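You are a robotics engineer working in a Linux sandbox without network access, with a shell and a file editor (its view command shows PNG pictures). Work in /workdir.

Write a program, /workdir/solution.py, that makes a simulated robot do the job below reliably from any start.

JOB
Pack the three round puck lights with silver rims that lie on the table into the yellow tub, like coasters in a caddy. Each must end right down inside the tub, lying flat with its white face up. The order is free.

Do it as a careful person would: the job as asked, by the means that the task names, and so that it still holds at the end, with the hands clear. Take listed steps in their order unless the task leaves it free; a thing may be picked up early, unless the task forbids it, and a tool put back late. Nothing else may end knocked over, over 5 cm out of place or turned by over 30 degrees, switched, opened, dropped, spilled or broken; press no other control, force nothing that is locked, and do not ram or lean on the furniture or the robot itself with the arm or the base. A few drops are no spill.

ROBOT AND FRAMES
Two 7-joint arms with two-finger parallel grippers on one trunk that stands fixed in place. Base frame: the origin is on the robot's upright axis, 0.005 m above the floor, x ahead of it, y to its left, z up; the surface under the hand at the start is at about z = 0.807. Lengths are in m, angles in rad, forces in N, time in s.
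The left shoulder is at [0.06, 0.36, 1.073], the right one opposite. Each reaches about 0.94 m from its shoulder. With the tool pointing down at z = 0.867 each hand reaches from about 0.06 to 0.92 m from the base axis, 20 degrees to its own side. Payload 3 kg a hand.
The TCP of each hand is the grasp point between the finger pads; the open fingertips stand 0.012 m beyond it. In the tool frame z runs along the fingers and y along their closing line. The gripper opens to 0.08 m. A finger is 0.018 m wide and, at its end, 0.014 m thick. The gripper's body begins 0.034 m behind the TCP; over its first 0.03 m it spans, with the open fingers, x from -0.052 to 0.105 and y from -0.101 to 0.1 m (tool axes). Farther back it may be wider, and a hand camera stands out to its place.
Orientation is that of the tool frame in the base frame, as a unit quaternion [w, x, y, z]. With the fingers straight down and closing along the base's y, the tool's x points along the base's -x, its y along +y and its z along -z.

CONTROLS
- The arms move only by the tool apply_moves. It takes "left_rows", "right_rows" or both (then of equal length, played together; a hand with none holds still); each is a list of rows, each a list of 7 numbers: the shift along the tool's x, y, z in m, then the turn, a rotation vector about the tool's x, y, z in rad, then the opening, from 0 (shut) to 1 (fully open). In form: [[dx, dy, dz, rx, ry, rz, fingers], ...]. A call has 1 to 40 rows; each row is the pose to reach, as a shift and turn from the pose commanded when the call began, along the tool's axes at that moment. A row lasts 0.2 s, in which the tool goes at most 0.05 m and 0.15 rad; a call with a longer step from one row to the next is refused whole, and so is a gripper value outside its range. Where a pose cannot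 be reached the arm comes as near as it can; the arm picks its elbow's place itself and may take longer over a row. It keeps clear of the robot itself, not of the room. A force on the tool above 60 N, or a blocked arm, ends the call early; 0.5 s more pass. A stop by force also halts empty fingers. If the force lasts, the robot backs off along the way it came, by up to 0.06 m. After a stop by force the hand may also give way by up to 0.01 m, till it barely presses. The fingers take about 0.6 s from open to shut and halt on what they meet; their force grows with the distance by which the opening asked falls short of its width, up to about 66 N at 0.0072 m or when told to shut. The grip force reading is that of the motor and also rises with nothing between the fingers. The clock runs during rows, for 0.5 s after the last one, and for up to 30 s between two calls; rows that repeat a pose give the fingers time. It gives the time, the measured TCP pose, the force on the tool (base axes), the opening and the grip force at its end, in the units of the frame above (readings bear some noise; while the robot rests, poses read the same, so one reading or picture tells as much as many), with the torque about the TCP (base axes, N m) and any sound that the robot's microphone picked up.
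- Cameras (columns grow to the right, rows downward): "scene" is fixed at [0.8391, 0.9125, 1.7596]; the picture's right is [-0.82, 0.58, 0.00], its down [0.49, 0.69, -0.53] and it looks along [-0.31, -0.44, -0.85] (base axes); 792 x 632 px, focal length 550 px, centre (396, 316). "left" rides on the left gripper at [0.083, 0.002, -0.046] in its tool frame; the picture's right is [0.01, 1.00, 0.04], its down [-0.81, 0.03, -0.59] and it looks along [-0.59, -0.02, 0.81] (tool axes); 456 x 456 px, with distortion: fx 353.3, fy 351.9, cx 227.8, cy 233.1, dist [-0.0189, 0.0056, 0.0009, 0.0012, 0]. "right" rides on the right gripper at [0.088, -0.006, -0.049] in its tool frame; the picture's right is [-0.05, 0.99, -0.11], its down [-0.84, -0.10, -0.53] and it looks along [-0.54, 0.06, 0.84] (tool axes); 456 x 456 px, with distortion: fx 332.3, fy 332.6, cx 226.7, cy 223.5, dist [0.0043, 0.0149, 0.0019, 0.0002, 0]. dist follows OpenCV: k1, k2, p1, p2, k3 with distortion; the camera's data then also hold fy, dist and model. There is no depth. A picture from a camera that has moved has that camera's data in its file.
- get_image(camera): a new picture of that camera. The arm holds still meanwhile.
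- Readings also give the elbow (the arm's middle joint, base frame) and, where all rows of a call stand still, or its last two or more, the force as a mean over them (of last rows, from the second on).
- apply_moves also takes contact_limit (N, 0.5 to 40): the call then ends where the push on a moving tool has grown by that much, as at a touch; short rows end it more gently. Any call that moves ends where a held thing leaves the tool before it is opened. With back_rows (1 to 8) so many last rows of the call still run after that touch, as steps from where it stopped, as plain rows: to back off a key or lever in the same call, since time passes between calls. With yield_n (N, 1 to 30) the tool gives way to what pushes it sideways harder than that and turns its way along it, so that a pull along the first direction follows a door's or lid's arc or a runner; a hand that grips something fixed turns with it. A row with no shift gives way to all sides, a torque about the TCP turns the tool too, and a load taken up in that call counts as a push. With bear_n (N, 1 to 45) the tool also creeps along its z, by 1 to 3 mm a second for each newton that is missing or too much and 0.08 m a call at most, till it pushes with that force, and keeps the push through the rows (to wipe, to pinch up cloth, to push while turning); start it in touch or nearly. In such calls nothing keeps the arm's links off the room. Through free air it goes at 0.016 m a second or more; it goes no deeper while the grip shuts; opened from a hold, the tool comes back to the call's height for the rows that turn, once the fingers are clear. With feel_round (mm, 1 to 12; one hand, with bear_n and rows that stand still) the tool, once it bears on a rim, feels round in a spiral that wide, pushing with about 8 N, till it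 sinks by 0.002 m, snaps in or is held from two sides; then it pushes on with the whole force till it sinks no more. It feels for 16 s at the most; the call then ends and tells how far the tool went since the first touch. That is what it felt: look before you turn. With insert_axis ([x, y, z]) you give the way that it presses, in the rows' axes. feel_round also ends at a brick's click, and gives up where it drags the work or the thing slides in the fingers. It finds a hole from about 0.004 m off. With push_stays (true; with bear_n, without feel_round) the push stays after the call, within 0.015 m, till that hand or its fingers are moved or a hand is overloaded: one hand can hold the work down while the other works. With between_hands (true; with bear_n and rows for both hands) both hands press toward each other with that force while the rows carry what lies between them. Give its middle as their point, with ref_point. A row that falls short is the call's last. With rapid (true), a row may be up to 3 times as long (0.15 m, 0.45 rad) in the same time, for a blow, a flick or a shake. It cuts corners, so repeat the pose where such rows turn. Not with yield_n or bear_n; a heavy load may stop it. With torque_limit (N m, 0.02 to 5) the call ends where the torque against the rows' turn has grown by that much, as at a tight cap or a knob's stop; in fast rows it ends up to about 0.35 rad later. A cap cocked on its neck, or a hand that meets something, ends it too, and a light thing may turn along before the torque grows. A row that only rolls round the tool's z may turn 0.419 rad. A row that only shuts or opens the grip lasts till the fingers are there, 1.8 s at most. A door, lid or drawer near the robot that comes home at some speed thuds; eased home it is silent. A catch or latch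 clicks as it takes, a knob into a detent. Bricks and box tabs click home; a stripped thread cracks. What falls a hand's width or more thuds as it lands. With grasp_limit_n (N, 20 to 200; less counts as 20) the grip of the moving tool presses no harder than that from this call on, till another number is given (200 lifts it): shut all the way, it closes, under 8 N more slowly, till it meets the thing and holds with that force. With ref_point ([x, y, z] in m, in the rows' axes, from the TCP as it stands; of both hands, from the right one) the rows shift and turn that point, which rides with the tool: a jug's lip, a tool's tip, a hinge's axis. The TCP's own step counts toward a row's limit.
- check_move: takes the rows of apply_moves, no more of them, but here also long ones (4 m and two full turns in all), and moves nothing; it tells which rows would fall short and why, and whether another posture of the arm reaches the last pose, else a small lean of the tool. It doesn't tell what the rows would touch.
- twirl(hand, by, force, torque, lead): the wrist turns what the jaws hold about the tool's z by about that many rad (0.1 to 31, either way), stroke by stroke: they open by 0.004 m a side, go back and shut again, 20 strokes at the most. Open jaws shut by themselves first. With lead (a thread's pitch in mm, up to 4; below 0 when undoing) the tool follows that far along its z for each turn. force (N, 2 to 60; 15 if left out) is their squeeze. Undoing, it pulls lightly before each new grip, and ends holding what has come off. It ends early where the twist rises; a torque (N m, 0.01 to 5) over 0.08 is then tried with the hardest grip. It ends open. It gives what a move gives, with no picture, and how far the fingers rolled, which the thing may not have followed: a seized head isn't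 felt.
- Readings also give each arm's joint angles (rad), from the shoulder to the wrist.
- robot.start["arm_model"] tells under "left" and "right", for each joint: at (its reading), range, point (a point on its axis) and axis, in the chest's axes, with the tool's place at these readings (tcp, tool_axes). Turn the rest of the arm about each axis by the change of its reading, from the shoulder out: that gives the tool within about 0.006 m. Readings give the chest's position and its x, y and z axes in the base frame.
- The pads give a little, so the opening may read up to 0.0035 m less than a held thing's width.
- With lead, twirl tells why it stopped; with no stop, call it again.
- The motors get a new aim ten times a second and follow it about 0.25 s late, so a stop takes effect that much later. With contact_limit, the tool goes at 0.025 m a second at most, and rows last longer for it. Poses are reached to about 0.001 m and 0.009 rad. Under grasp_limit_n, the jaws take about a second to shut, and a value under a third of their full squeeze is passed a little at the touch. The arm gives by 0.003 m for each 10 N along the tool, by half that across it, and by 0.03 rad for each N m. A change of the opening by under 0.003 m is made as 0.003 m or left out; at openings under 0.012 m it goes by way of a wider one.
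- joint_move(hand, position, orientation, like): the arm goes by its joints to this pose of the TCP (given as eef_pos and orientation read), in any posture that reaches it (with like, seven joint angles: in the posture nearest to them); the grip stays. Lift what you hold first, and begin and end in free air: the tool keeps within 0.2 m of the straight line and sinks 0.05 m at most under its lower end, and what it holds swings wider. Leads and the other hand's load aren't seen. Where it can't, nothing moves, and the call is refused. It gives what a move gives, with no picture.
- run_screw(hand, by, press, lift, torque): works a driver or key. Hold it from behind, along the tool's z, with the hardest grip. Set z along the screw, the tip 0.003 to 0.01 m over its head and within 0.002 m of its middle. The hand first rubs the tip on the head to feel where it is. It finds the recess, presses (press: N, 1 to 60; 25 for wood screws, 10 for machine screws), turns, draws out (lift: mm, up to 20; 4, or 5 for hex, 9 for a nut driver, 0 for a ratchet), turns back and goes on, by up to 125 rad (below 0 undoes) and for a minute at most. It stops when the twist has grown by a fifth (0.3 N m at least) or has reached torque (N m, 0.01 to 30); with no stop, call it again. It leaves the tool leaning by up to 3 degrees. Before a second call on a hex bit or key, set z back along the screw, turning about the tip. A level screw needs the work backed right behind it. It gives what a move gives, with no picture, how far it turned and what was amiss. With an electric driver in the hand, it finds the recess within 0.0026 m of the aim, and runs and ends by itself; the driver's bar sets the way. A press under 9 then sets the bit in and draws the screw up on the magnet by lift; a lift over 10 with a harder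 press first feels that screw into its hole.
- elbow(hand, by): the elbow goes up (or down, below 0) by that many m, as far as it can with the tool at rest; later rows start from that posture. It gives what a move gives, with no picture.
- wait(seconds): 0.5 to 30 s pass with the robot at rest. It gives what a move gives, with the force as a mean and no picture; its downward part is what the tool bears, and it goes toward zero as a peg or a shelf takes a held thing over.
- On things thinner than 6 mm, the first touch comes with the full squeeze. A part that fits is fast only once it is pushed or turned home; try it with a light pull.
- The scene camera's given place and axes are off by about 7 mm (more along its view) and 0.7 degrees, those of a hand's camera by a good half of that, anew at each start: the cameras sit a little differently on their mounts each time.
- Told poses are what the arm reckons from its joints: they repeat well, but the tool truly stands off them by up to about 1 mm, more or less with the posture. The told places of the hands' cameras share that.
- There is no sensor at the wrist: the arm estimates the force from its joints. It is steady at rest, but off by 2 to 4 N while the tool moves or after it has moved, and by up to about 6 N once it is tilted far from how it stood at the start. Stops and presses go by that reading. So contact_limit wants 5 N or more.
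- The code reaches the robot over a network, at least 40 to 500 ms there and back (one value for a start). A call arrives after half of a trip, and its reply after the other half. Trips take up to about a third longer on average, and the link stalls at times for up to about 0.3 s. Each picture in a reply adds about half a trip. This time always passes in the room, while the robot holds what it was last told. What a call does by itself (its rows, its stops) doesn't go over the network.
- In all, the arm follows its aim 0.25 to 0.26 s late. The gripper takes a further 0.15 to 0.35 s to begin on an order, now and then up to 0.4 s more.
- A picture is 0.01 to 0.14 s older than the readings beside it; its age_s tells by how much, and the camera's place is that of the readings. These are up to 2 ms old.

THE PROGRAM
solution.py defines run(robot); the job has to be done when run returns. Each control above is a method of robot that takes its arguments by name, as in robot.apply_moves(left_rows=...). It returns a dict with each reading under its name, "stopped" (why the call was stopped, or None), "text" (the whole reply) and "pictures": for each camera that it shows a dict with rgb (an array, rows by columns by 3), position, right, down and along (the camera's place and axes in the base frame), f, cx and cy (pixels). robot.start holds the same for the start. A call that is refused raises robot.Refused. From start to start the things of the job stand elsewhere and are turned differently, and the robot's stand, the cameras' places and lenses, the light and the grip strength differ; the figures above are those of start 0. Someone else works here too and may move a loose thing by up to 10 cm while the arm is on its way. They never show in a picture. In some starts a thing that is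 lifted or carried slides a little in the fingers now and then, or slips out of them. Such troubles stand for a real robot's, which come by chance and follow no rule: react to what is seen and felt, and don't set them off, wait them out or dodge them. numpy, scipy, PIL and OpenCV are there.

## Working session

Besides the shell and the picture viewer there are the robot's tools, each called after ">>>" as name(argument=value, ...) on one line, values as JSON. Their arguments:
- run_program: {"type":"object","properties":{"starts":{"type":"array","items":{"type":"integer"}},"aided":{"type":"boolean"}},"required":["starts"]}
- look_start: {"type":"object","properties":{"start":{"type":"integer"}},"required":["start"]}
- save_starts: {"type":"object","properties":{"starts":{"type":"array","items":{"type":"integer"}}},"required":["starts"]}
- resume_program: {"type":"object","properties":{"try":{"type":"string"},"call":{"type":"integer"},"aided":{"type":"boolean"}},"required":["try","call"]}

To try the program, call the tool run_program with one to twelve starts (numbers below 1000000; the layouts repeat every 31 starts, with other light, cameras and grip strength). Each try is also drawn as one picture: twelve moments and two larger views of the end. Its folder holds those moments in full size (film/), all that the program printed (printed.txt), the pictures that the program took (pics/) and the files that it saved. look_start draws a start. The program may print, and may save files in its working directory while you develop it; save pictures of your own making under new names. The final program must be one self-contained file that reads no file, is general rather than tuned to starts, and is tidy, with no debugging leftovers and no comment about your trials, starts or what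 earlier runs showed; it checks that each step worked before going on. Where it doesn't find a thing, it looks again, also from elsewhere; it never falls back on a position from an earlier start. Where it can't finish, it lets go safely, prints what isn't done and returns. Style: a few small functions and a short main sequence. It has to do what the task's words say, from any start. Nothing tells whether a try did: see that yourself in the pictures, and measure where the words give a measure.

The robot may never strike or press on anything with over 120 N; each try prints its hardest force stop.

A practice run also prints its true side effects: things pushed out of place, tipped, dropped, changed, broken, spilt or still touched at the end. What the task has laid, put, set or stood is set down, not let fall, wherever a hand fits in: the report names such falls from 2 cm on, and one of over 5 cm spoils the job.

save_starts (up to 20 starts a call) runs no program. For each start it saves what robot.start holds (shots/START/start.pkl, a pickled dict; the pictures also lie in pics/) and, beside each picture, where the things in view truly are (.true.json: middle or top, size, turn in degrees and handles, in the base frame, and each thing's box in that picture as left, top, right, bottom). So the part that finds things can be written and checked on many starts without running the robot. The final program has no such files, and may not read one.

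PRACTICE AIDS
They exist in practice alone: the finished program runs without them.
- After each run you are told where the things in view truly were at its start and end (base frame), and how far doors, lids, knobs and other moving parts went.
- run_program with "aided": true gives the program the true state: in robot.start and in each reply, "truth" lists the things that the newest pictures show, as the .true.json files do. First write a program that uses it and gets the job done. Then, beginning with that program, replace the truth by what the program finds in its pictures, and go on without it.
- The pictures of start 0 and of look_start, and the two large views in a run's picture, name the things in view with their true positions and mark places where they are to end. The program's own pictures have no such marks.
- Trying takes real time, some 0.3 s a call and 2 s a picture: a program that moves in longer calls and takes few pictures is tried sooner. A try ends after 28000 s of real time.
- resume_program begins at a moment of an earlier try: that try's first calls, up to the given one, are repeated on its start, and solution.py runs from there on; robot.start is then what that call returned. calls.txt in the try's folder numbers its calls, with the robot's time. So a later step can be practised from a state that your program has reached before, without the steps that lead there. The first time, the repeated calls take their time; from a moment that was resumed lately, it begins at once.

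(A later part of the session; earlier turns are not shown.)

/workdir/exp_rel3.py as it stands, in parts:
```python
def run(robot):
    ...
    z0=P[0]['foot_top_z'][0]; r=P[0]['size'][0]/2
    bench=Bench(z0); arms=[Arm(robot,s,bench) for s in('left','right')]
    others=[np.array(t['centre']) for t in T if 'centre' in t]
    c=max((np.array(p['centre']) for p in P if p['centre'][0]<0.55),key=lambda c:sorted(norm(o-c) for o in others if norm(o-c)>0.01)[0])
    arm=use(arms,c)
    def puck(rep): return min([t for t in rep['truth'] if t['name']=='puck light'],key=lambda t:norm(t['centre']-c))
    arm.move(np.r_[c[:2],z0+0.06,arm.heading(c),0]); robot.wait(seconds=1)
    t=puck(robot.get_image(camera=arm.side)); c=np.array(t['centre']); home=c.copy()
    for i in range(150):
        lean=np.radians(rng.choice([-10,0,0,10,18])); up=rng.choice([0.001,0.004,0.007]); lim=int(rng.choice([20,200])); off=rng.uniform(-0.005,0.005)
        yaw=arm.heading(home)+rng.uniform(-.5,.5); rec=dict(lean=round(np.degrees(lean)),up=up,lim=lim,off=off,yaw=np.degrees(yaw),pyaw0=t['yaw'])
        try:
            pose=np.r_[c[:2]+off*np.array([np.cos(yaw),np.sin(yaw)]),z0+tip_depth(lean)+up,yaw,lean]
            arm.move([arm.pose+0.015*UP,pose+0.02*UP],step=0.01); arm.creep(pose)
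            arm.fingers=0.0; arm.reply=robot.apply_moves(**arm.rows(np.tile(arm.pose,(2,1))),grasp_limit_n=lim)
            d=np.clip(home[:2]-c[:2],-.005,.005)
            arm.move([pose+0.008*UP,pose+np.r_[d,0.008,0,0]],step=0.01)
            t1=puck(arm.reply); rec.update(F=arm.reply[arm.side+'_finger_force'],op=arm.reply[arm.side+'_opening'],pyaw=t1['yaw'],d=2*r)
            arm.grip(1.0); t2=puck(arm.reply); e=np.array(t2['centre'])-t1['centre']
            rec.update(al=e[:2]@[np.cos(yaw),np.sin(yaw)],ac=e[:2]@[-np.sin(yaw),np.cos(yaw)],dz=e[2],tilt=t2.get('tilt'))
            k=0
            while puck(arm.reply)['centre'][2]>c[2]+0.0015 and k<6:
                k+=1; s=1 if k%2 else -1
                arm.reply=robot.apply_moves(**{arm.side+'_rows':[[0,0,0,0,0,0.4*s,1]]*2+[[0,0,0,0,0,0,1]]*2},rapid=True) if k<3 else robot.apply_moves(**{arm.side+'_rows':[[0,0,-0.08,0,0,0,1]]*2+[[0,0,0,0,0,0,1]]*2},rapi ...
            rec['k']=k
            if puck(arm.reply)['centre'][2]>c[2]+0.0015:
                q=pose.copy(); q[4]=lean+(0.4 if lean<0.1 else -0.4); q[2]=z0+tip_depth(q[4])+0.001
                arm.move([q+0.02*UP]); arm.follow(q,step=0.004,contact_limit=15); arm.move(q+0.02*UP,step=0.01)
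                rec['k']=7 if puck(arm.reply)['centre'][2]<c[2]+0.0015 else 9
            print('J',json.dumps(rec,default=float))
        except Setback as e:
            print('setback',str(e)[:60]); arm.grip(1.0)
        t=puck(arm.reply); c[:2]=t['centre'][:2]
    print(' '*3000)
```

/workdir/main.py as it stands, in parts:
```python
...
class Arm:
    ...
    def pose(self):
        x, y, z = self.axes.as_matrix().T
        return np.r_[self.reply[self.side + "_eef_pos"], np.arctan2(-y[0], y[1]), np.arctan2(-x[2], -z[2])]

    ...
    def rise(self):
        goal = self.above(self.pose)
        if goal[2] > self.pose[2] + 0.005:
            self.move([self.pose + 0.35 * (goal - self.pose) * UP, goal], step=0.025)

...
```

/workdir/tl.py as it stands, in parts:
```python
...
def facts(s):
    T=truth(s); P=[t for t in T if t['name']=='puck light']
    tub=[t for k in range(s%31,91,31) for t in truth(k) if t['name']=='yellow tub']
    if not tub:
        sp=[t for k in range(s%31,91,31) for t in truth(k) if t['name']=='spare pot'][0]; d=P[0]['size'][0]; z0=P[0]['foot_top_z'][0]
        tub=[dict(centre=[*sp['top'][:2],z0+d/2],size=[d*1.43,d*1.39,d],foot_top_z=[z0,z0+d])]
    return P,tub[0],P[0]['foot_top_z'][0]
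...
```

```bash
cd /workdir && cat > jstat.py <<'E'
import json,glob,sys,numpy as np,collections
R=[]
for f in sum((glob.glob(f'runs/{a}_start*/printed.txt') for a in sys.argv[1].split(',')),[]):
    L=open(f).read().split('\n'); r=[dict(json.loads(l[2:]),run=f[9:-12]) for l in L if l.startswith('J ')]
    r=[b for a,b in zip([dict(k=0)]+r,r) if a['k']!=9]
    R+=r; print(f,len(r),collections.Counter(l[:70] for l in L if l.startswith('setback')).most_common(3))
for r in R:
    r['rel']=int((r['pyaw']-r['yaw'])%22.5/22.5*6); r['o']=round(r['off']*500)*2; r['sq']=round((r['d']-r['op'])*1000); r['rel2']=int((r['pyaw']-r['yaw'])%180/11.25)
    r['follow']=abs(r['ac'])>0.0025; r['stuck']=r['k']>0
for key in sys.argv[2:]:
    ks=key.split('+'); G=collections.defaultdict(list)
    for r in R: G[tuple(r[k] for k in ks)].append(r)
    print(key,' | '.join('%s: n%d f%d s%d'%(','.join(map(str,k)),len(g),sum(x['follow'] for x in g),sum(x['stuck'] for x in g)) for k,g in sorted(G.items())))
E
python3 jstat.py 013 run lean up lim o rel sq k run+lim lean+up
```

```text
runs/013_start4/printed.txt 148 [('setback stopped in row 3 (right hand): the force on the tool changed', 2)]
runs/013_start19/printed.txt 150 []
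runs/013_start0/printed.txt 150 []
run start0: n150 f10 s0 | start19: n150 f7 s0 | start4: n148 f29 s21
lean -10: n85 f6 s1 | 0: n189 f25 s17 | 10: n74 f4 s1 | 18: n100 f11 s2
up 0.001: n157 f15 s9 | 0.004: n155 f5 s0 | 0.007: n136 f26 s12
lim 20: n226 f22 s9 | 200: n222 f24 s12
o -4: n93 f7 s3 | -2: n78 f4 s3 | 0: n87 f5 s2 | 2: n97 f17 s6 | 4: n93 f13 s7
rel 0: n72 f8 s5 | 1: n70 f6 s3 | 2: n79 f10 s3 | 3: n73 f7 s1 | 4: n76 f6 s3 | 5: n78 f9 s6
sq 0: n4 f0 s0 | 1: n200 f13 s8 | 2: n139 f21 s10 | 3: n88 f12 s3 | 4: n17 f0 s0
k 0: n427 f25 s0 | 1: n4 f4 s4 | 3: n5 f5 s5 | 4: n2 f2 s2 | 6: n1 f1 s1 | 7: n9 f9 s9
run+lim start0,20: n73 f3 s0 | start0,200: n77 f7 s0 | start19,20: n74 f4 s0 | start19,200: n76 f3 s0 | start4,20: n79 f15 s9 | start4,200: n69 f14 s12
lean+up -10,0.001: n34 f2 s1 | -10,0.004: n24 f0 s0 | -10,0.007: n27 f4 s0 | 0,0.001: n66 f10 s8 | 0,0.004: n70 f2 s0 | 0,0.007: n53 f13 s9 | 10,0.001: n25 f0 s0 | 10,0.004: n22 f0 s0 | 10,0.007: n27 f4 s1 | 18,0.001: n32 f3 s0 | 18,0.004: n39 f3 s0 | 18,0.007: n29 f5 s2
```

```bash
cd /workdir && python3 - <<'E'
s=open('exp_rel3.py').read()
s=s.replace("lean=np.radians(rng.choice([-10,0,0,10,18])); up=rng.choice([0.001,0.004,0.007]); lim=int(rng.choice([20,200])); off=rng.uniform(-0.005,0.005)",
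"lean=np.radians(rng.choice([0,0,10])); up=rng.choice([0.0015,0.0025,0.0035,0.0045,0.0055]); lim=200; off=rng.uniform(-0.002,0.002)")
a=s.index("            while puck(arm.reply)"); b=s.index("            rec['k']=k\n")
s=s[:a]+s[b:]
s=s.replace("d=2*r)","d=2*r,hz=arm.pose[2]-t1['centre'][2])").replace("range(150)","range(160)").replace("    print(' '*3000)","    arm.rise(); print(' '*3000)")
open('exp_rel4.py','w').write(s)
E
cat main.py exp_rel4.py > solution.py; python3 -c "
import solution,tl
print([(s,tl.facts(s)[0][0]['size'][0]) for s in range(31)])"
```

```text
[(0, 0.069), (1, 0.068), (2, 0.072), (3, 0.069), (4, 0.071), (5, 0.072), (6, 0.067), (7, 0.063), (8, 0.07), (9, 0.069), (10, 0.071), (11, 0.061), (12, 0.062), (13, 0.063), (14, 0.071), (15, 0.07), (16, 0.073), (17, 0.07), (18, 0.067), (19, 0.075), (20, 0.069), (21, 0.062), (22, 0.061), (23, 0.069), (24, 0.068), (25, 0.066), (26, 0.068), (27, 0.063), (28, 0.069), (29, 0.061), (30, 0.069)]
```

>>> run_program(starts=[4,23,6,35,13], aided=true)

```text
start 4: the program ran to its end; ended at 1279 s after 810 calls; force stops 0; side effects: none; picture: runs/014_start4/film.png
truly, at the start (base frame, m): puck light middle [0.581, -0.868, 0.829], turned 146.0 degrees; spare pot top [0.464, -0.607, 0.826], turned -152.0 degrees; puck light middle [0.446, -0.475, 0.829], turned 95.0 degrees; puck light middle [0.664, -0.185, 0.829], turned -68.0 degrees; concealed hinge middle [0.51, -0.066, 0.829], turned -97.0 degrees; sixteenth concealed hinge arm middle [0.504, -0.118, 0.831], turned to -0.0 degrees (shut 0.0, open 95.0); fifteenth concealed hinge arm middle [0.515, -0.01, 0.831], turned to -0.0 degrees (shut 0.0, open 95.0); concealed hinge middle [0.512, 0.041, 0.829], turned -86.0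 degrees; concealed hinge middle [0.581, -0.067, 0.829], turned -92.0 degrees; twelfth concealed hinge arm middle [0.579, -0.119, 0.831], turned to -0.0 degrees (shut 0.0, open 95.0); yellow tub middle [0.464, -0.607, 0.858], turned -152.0 degrees; eleventh concealed hinge arm middle [0.585, -0.011, 0.831], turned to -0.0 degrees (shut 0.0, open 95.0); fourteenth concealed hinge arm middle [0.509, 0.098, 0.831], turned to -0.0 degrees (shut 0.0, open 95.0); concealed hinge middle [0.582, 0.041, 0.829], turned -86.0 degrees; cabinet knob middle [0.521, -0.53, 0.834], turned -136.0 degrees; tenth concealed hinge arm middle [0.578, 0.097, 0.831], turned to -0.0 degrees (shut 0.0, open 95.0)
truly, at the end (base frame, m): puck light middle [0.581, -0.868, 0.829], turned 146.0 degrees; puck light middle [0.446, -0.475, 0.829], turned 118.0 degrees; puck light middle [0.664, -0.185, 0.829], turned -68.0 degrees; cabinet knob middle [0.529, -0.434, 0.834], turned -125.0 degrees; cabinet knob middle [0.521, -0.53, 0.834], turned -136.0 degrees; cabinet knob middle [0.572, -0.413, 0.834], turned -106.0 degrees; yellow tub middle [0.479, -0.624, 0.858], turned -150.0 degrees; cabinet knob middle [0.626, -0.464, 0.834], turned -117.0 degrees; cabinet knob middle [0.622, -0.327, 0.834], turned -138.0 degrees; bar pull middle [0.628, -0.719, 0.827], turned -55.0 degrees; bar pull middle [0.545, -0.782, 0.827], turned -128.0 degrees; sixteenth concealed hinge arm middle [0.504, -0.118, 0.831], turned to -0.0 degrees (shut 0.0, open 95.0); thirteenth concealed hinge arm middle [0.511, 0.206, 0.831], turned to -0.0 degrees (shut 0.0, open 95.0); twelfth concealed hinge arm middle [0.579, -0.119, 0.831], turned to -0.0 degrees (shut 0.0, open 95.0); concealed hinge middle [0.585, 0.256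, 0.829], turned -90.0 degrees; concealed hinge middle [0.513, 0.149, 0.829], turned -94.0 degrees
truly, parts that move: sixteenth concealed hinge arm turns from 0 (shut) to 95 (open) degrees: -0 at the start, -0 to -0 on the way, -0 at the end; fifteenth concealed hinge arm turns from 0 (shut) to 95 (open) degrees: -0 at the start, -0 to -0 on the way, -0 at the end; twelfth concealed hinge arm turns from 0 (shut) to 95 (open) degrees: -0 at the start, -0 to -0 on the way, -0 at the end; eleventh concealed hinge arm turns from 0 (shut) to 95 (open) degrees: -0 at the start, -0 to -0 on the way, -0 at the end; fourteenth concealed hinge arm turns from 0 (shut) to 95 (open) degrees: -0 at the start, -0 to -0 on the way, -0 at the end; tenth concealed hinge arm turns from 0 (shut) to 95 (open) degrees: -0 at the start, -0 to -0 on the way, -0 at the end; thirteenth concealed hinge arm turns from 0 (shut) to 95 (open) degrees: -0 at the start, -0 to -0 on the way, -0 at the end; ninth concealed hinge arm turns from 0 (shut) to 95 (open) degrees: -0 at the start, -0 to -0 on the way, -0 at the end

start 23: the program ran to its end; ended at 1158 s after 811 calls; force stops 0; side effects: none; picture: runs/014_start23/film.png
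truly, at the start (base frame, m): puck light middle [0.424, -0.071, 0.945], turned 84.0 degrees; spare pot top [0.263, 0.183, 0.942], turned 109.0 degrees; puck light middle [0.394, 0.299, 0.945], turned 32.0 degrees; puck light middle [0.613, 0.662, 0.945], turned 27.0 degrees; puck lights drawer middle [0.776, 0.106, 1.222], slid to 0.0279 (shut 0.0, open 0.153); cabinet knob middle [0.531, 0.511, 0.953], turned -104.0 degrees; cabinet knob middle [0.563, 0.361, 0.953], turned -96.0 degrees; bar pull middle [0.546, 0.088, 0.943], turned -32.0 degrees; cabinet knob middle [0.58, 0.488, 0.953], turned -109.0 degrees; switches drawer middle [0.803, 0.108, 1.138], slid to 0.0 (shut 0.0, open 0.153); cabinet knob middle [0.603, 0.433, 0.953], turned -55.0 degrees; bar pull middle [0.763, 0.318, 1.207], turned -84.0 degrees; long pulls drawer middle [0.758, 0.317, 1.222], slid to 0.0279 (shut 0.0, open 0.153); yellow tub middle [0.263, 0.183, 0.973], turned 109.0 degrees; bar pull middle [0.665, 0.139, 0.943], turned -87.0 degrees; cabinet knob middle [0.587, 0.59, 0.953], turned -47.0 degrees
truly, at the end (base frame, m): puck light middle [0.427, -0.069, 0.945], turned 102.0 degrees; spare pot top [0.263, 0.183, 0.942], turned 109.0 degrees; puck light middle [0.394, 0.299, 0.945], turned 32.0 degrees; puck light middle [0.613, 0.662, 0.945], turned 27.0 degrees; foam packing block middle [0.552, -0.193, 0.96]; bar pull middle [0.546, 0.088, 0.943], turned -32.0 degrees; yellow tub middle [0.263, 0.183, 0.973], turned 109.0 degrees; bar pull middle [0.665, 0.139, 0.943], turned -87.0 degrees; cabinet knob middle [0.563, 0.361, 0.953], turned -96.0 degrees; cabinet knob middle [0.531, 0.511, 0.953], turned -104.0 degrees; cabinet knob middle [0.58, 0.488, 0.953], turned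 -109.0 degrees; cabinet knob middle [0.603, 0.433, 0.953], turned -55.0 degrees; bar pull middle [0.763, 0.318, 1.207], turned -84.0 degrees; long pulls drawer middle [0.758, 0.317, 1.222], slid to 0.0279 (shut 0.0, open 0.153); cabinet knob middle [0.587, 0.59, 0.953], turned -47.0 degrees; blue parts cabinet ninth drawer middle [0.803, 0.108, 1.053], slid to 0.0 (shut 0.0, open 0.153)
truly, parts that move: puck lights drawer slides from 0 (shut) to 153 (open) mm: 27.9 at the start, 27.9 to 27.9 on the way, 27.9 at the end; switches drawer slides from 0 (shut) to 153 (open) mm: 0 at the start, 0 to 0 on the way, 0 at the end; long pulls drawer slides from 0 (shut) to 153 (open) mm: 27.9 at the start, 27.9 to 27.9 on the way, 27.9 at the end; blue parts cabinet ninth drawer slides from 0 (shut) to 153 (open) mm: 0 at the start, 0 to 0 on the way, 0 at the end; label printer power button slides from 0 (shut) to 2 (open) mm: -0 at the start, -0 to -0 on the way, -0 at the end; blue parts cabinet twelfth drawer slides from 0 (shut) to 153 (open) mm: 0 at the start, 0 to 0 on the way, 0 at the end

start 6: the program ran to its end; ended at 1172 s after 811 calls; force stops 0; side effects: none; picture: runs/014_start6/film.png
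truly, at the start (base frame, m): puck light middle [0.466, 0.259, 0.828], turned -9.0 degrees; spare pot top [0.518, 0.505, 0.825], turned 155.0 degrees; puck light middle [0.381, 0.638, 0.828], turned 51.0 degrees; puck light middle [0.478, 0.719, 0.828], turned -134.0 degrees; yellow tub middle [0.518, 0.505, 0.855], turned 155.0 degrees; foam packing block middle [0.619, 0.061, 0.84]; cabinet knob middle [0.642, 0.544, 0.834], turned -88.0 degrees; bar pull middle [0.796, 0.508, 1.055], turned -83.0 degrees; long pulls drawer middle [0.792, 0.507, 1.068], slid to 0.025 (shut 0.0, open 0.133); cabinet knob middle [0.646, 0.658, 0.834], turned -39.0 degrees; cabinet knob middle [0.7, 0.572, 0.834], turned -119.0 degrees; label printer power button middle [0.788, 0.073, 0.899], slid to -0.0 (shut 0.0, open 0.002); corner blocks drawer middle [0.817, 0.509, 0.995], slid to 0.0 (shut 0.0, open 0.133); cabinet knob middle [0.658, 0.718, 0.834], turned -72.0 degrees; bar pull middle [0.839, 0.513, 1.055], turned -83.0 degrees; spare light switch middle [0.775, 0.321, 0.989], turned -85.0 degrees
truly, at the end (base frame, m): puck light middle [0.466, 0.26, 0.828], turned -2.0 degrees; puck light middle [0.381, 0.638, 0.828], turned 51.0 degrees; puck light middle [0.478, 0.719, 0.828], turned -134.0 degrees; bar pull middle [0.675, 0.301, 0.826], turned -80.0 degrees; yellow tub middle [0.518, 0.505, 0.855], turned 155.0 degrees; foam packing block middle [0.619, 0.061, 0.84]; bar pull middle [0.745, 0.353, 0.826], turned -86.0 degrees; spare light switch middle [0.775, 0.321, 0.989], turned -85.0 degrees; cabinet knob middle [0.642, 0.544, 0.834], turned -88.0 degrees; switches drawer middle [0.809, 0.323, 0.995], slid to 0.0251 (shut 0.0, open 0.133); spare light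 switch middle [0.813, 0.324, 0.989], turned -85.0 degrees; label printer power button middle [0.788, 0.073, 0.899], slid to -0.0 (shut 0.0, open 0.002); blue parts cabinet ninth drawer middle [0.834, 0.326, 0.922], slid to 0.0 (shut 0.0, open 0.133); blue parts cabinet twelfth drawer middle [0.834, 0.326, 0.848], slid to 0.0 (shut 0.0, open 0.133); puck lights drawer middle [0.834, 0.326, 1.068], slid to 0.0 (shut 0.0, open 0.133); cabinet knob middle [0.7, 0.572, 0.834], turned -119.0 degrees
truly, parts that move: long pulls drawer slides from 0 (shut) to 133 (open) mm: 25 at the start, 25 to 25 on the way, 25 at the end; label printer power button slides from 0 (shut) to 2 (open) mm: -0 at the start, -0 to -0 on the way, -0 at the end; corner blocks drawer slides from 0 (shut) to 133 (open) mm: 0 at the start, 0 to 0 on the way, 0 at the end; short pulls drawer slides from 0 (shut) to 133 (open) mm: 0 at the start, 0 to 0 on the way, 0 at the end; switches drawer slides from 0 (shut) to 133 (open) mm: 25.1 at the start, 25.1 to 25.1 on the way, 25.1 at the end; blue parts cabinet twelfth drawer slides from 0 (shut) to 133 (open) mm: 0 at the start, 0 to 0 on the way, 0 at the end; blue parts cabinet ninth drawer slides from 0 (shut) to 133 (open) mm: 0 at the start, 0 to 0 on the way, 0 at the end; puck lights drawer slides from 0 (shut) to 133 (open) mm: 0 at the start, 0 to 0 on the way, 0 at the end

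start 35: the program ran to its end; ended at 1176 s after 783 calls; force stops 0; side effects: spare pot was pushed out of place; picture: runs/014_start35/film.png
truly, at the start (base frame, m): puck light middle [0.581, -0.868, 0.829], turned 146.0 degrees; spare pot top [0.464, -0.607, 0.826], turned -152.0 degrees; puck light middle [0.446, -0.475, 0.829], turned 95.0 degrees; puck light middle [0.664, -0.185, 0.829], turned -68.0 degrees; yellow tub middle [0.464, -0.607, 0.858], turned -152.0 degrees; cabinet knob middle [0.521, -0.53, 0.834], turned -136.0 degrees; cabinet knob middle [0.529, -0.434, 0.834], turned -125.0 degrees; cabinet knob middle [0.572, -0.413, 0.834], turned -106.0 degrees; cabinet knob middle [0.626, -0.464, 0.834], turned -117.0 degrees; cabinet knob middle [0.622, -0.327, 0.834], turned -138.0 degrees; concealed hinge middle [0.51, -0.066, 0.829], turned -97.0 degrees; fifteenth concealed hinge arm middle [0.515, -0.01, 0.831], turned to -0.0 degrees (shut 0.0, open 95.0); sixteenth concealed hinge arm middle [0.504, -0.118, 0.831], turned to -0.0 degrees (shut 0.0, open 95.0); concealed hinge middle [0.512, 0.041, 0.829], turned -86.0 degrees; bar pull middle [0.628, -0.719, 0.827], turned -55.0 degrees; fourteenth concealed hinge arm middle [0.509, 0.098, 0.831], turned to -0.0 degrees (shut 0.0, open 95.0)
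truly, at the end (base frame, m): puck light middle [0.581, -0.868, 0.829], turned 146.0 degrees; puck light middle [0.446, -0.476, 0.829], turned 66.0 degrees; puck light middle [0.664, -0.185, 0.829], turned -68.0 degrees; cabinet knob middle [0.521, -0.53, 0.834], turned -136.0 degrees; cabinet knob middle [0.529, -0.434, 0.834], turned -125.0 degrees; cabinet knob middle [0.572, -0.413, 0.834], turned -106.0 degrees; yellow tub middle [0.53, -0.605, 0.858], turned -132.0 degrees; cabinet knob middle [0.626, -0.464, 0.834], turned -117.0 degrees; cabinet knob middle [0.622, -0.327, 0.834], turned -138.0 degrees; bar pull middle [0.628, -0.719, 0.827], turned -55.0 degrees; bar pull middle [0.545, -0.782, 0.827], turned -128.0 degrees; concealed hinge middle [0.514, 0.257, 0.829], turned -94.0 degrees; sixteenth concealed hinge arm middle [0.504, -0.118, 0.831], turned to -0.0 degrees (shut 0.0, open 95.0); thirteenth concealed hinge arm middle [0.511, 0.206, 0.831], turned to -0.0 degrees (shut 0.0, open 95.0); concealed hinge middle [0.585, 0.256, 0.829], turned -90.0 degrees; twelfth concealed hinge arm middle [0.579, -0.119, 0.831], turned to -0.0 degrees (shut 0.0, open 95.0)
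truly, parts that move: fifteenth concealed hinge arm turns from 0 (shut) to 95 (open) degrees: -0 at the start, -0 to -0 on the way, -0 at the end; sixteenth concealed hinge arm turns from 0 (shut) to 95 (open) degrees: -0 at the start, -0 to -0 on the way, -0 at the end; fourteenth concealed hinge arm turns from 0 (shut) to 95 (open) degrees: -0 at the start, -0 to -0 on the way, -0 at the end; thirteenth concealed hinge arm turns from 0 (shut) to 95 (open) degrees: -0 at the start, -0 to -0 on the way, -0 at the end; twelfth concealed hinge arm turns from 0 (shut) to 95 (open) degrees: -0 at the start, -0 to -0 on the way, -0 at the end; eighth concealed hinge arm turns from 0 (shut) to 95 (open) degrees: -0 at the start, -0 to -0 on the way, -0 at the end

start 13: the program ran to its end; ended at 1208 s after 805 calls; force stops 0; side effects: none; picture: runs/014_start13/film.png
truly, at the start (base frame, m): puck light middle [0.373, -0.198, 0.855], turned -152.0 degrees; spare pot top [0.474, -0.092, 0.853], turned -163.0 degrees; puck light middle [0.598, 0.007, 0.855], turned 97.0 degrees; puck light middle [0.794, 0.055, 0.855], turned 89.0 degrees; bar pull middle [0.508, -0.292, 0.854], turned -114.0 degrees; bar pull middle [0.611, -0.341, 0.854], turned 179.0 degrees; spare light switch middle [0.751, -0.429, 1.025], turned -136.0 degrees; yellow tub middle [0.474, -0.092, 0.881], turned -163.0 degrees; cabinet knob middle [0.684, -0.191, 0.862], turned -180.0 degrees; foam packing block middle [0.438, -0.471, 0.869]; switches drawer middle [0.775, -0.456, 1.03], slid to 0.0262 (shut 0.0, open 0.139); puck lights drawer middle [0.793, -0.475, 1.107], slid to 0.0 (shut 0.0, open 0.139); blue parts cabinet ninth drawer middle [0.775, -0.455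, 0.954], slid to 0.0267 (shut 0.0, open 0.139); cabinet knob middle [0.735, -0.143, 0.862], turned -167.0 degrees; cabinet knob middle [0.812, -0.12, 0.862], turned -98.0 degrees; blue parts cabinet twelfth drawer middle [0.793, -0.475, 0.877], slid to 0.0 (shut 0.0, open 0.139)
truly, at the end (base frame, m): puck light middle [0.373, -0.197, 0.855], turned -147.0 degrees; spare pot top [0.474, -0.092, 0.853], turned -163.0 degrees; puck light middle [0.598, 0.007, 0.855], turned 97.0 degrees; puck light middle [0.794, 0.055, 0.855], turned 89.0 degrees; yellow tub middle [0.474, -0.092, 0.881], turned -163.0 degrees; bar pull middle [0.508, -0.292, 0.854], turned -114.0 degrees; bar pull middle [0.611, -0.341, 0.854], turned 179.0 degrees; foam packing block middle [0.438, -0.471, 0.869]; cabinet knob middle [0.684, -0.191, 0.862], turned -180.0 degrees; cabinet knob middle [0.735, -0.143, 0.862], turned -167.0 degrees; spare light switch middle [0.751, -0.429, 1.025], turned -136.0 degrees
truly, parts that move: switches drawer slides from 0 (shut) to 139 (open) mm: 26.2 at the start, 26.2 to 26.2 on the way, 26.2 at the end; puck lights drawer slides from 0 (shut) to 139 (open) mm: 0 at the start, 0 to 0 on the way, 0 at the end; blue parts cabinet ninth drawer slides from 0 (shut) to 139 (open) mm: 26.7 at the start, 26.7 to 26.7 on the way, 26.7 at the end; blue parts cabinet twelfth drawer slides from 0 (shut) to 139 (open) mm: 0 at the start, 0 to 0 on the way, 0 at the end
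```

```bash
cd /workdir && python3 jstat.py 014 run lean up o rel sq k lean+up run+up
```

```text
runs/014_start6/printed.txt 160 []
runs/014_start35/printed.txt 147 [('setback stopped in row 2 (right hand): the force on the tool changed', 11), ('setback stopped in row 2 (right hand): the held thing left the tool;', 1), ('setback stopped in row 1 (right hand): the held thing left the tool;', 1)]
runs/014_start23/printed.txt 160 []
runs/014_start13/printed.txt 159 [('setback stopped in row 2 (right hand): the held thing left the tool;', 1)]
runs/014_start4/printed.txt 158 [('setback stopped in row 2 (right hand): the force on the tool changed', 2)]
run start13: n159 f4 s0 | start23: n160 f12 s2 | start35: n147 f4 s0 | start4: n158 f8 s3 | start6: n160 f18 s2
lean 0: n529 f33 s7 | 10: n255 f13 s0
up 0.0015: n164 f14 s7 | 0.0025: n155 f5 s0 | 0.0035: n168 f10 s0 | 0.0045: n152 f11 s0 | 0.0055: n145 f6 s0
o -2: n200 f16 s2 | 0: n364 f20 s3 | 2: n220 f10 s2
rel 0: n132 f7 s1 | 1: n141 f7 s0 | 2: n126 f8 s2 | 3: n134 f8 s2 | 4: n130 f9 s1 | 5: n121 f7 s1
sq -1: n1 f1 s0 | 0: n2 f0 s0 | 1: n371 f29 s3 | 2: n278 f11 s4 | 3: n131 f5 s0 | 10: n1 f0 s0
k 0: n777 f39 s0 | 7: n7 f7 s7
lean+up 0,0.0015: n108 f11 s7 | 0,0.0025: n102 f2 s0 | 0,0.0035: n119 f6 s0 | 0,0.0045: n103 f9 s0 | 0,0.0055: n97 f5 s0 | 10,0.0015: n56 f3 s0 | 10,0.0025: n53 f3 s0 | 10,0.0035: n49 f4 s0 | 10,0.0045: n49 f2 s0 | 10,0.0055: n48 f1 s0
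run+up start13,0.0015: n37 f1 s0 | start13,0.0025: n39 f1 s0 | start13,0.0035: n27 f0 s0 | start13,0.0045: n30 f2 s0 | start13,0.0055: n26 f0 s0 | start23,0.0015: n35 f2 s2 | start23,0.0025: n30 f2 s0 | start23,0.0035: n25 f3 s0 | start23,0.0045: n37 f3 s0 | start23,0.0055: n33 f2 s0 | start35,0.0015: n34 f2 s0 | start35,0.0025: n30 f1 s0 | start35,0.0035: n38 f0 s0 | start35,0.0045: n20 f1 s0 | start35,0.0055: n25 f0 s0 | start4,0.0015: n34 f5 s3 | start4,0.0025: n33 f0 s0 | start4,0.0035: n37 f1 s0 | start4,0.0045: n26 f0 s0 | start4,0.0055: n28 f2 s0 | start6,0.0015: n24 f4 s2 | start6,0.0025: n23 f1 s0 | start6,0.0035: n41 f6 s0 | start6,0.0045: n39 f5 s0 | start6,0.0055: n33 f2 s0
```

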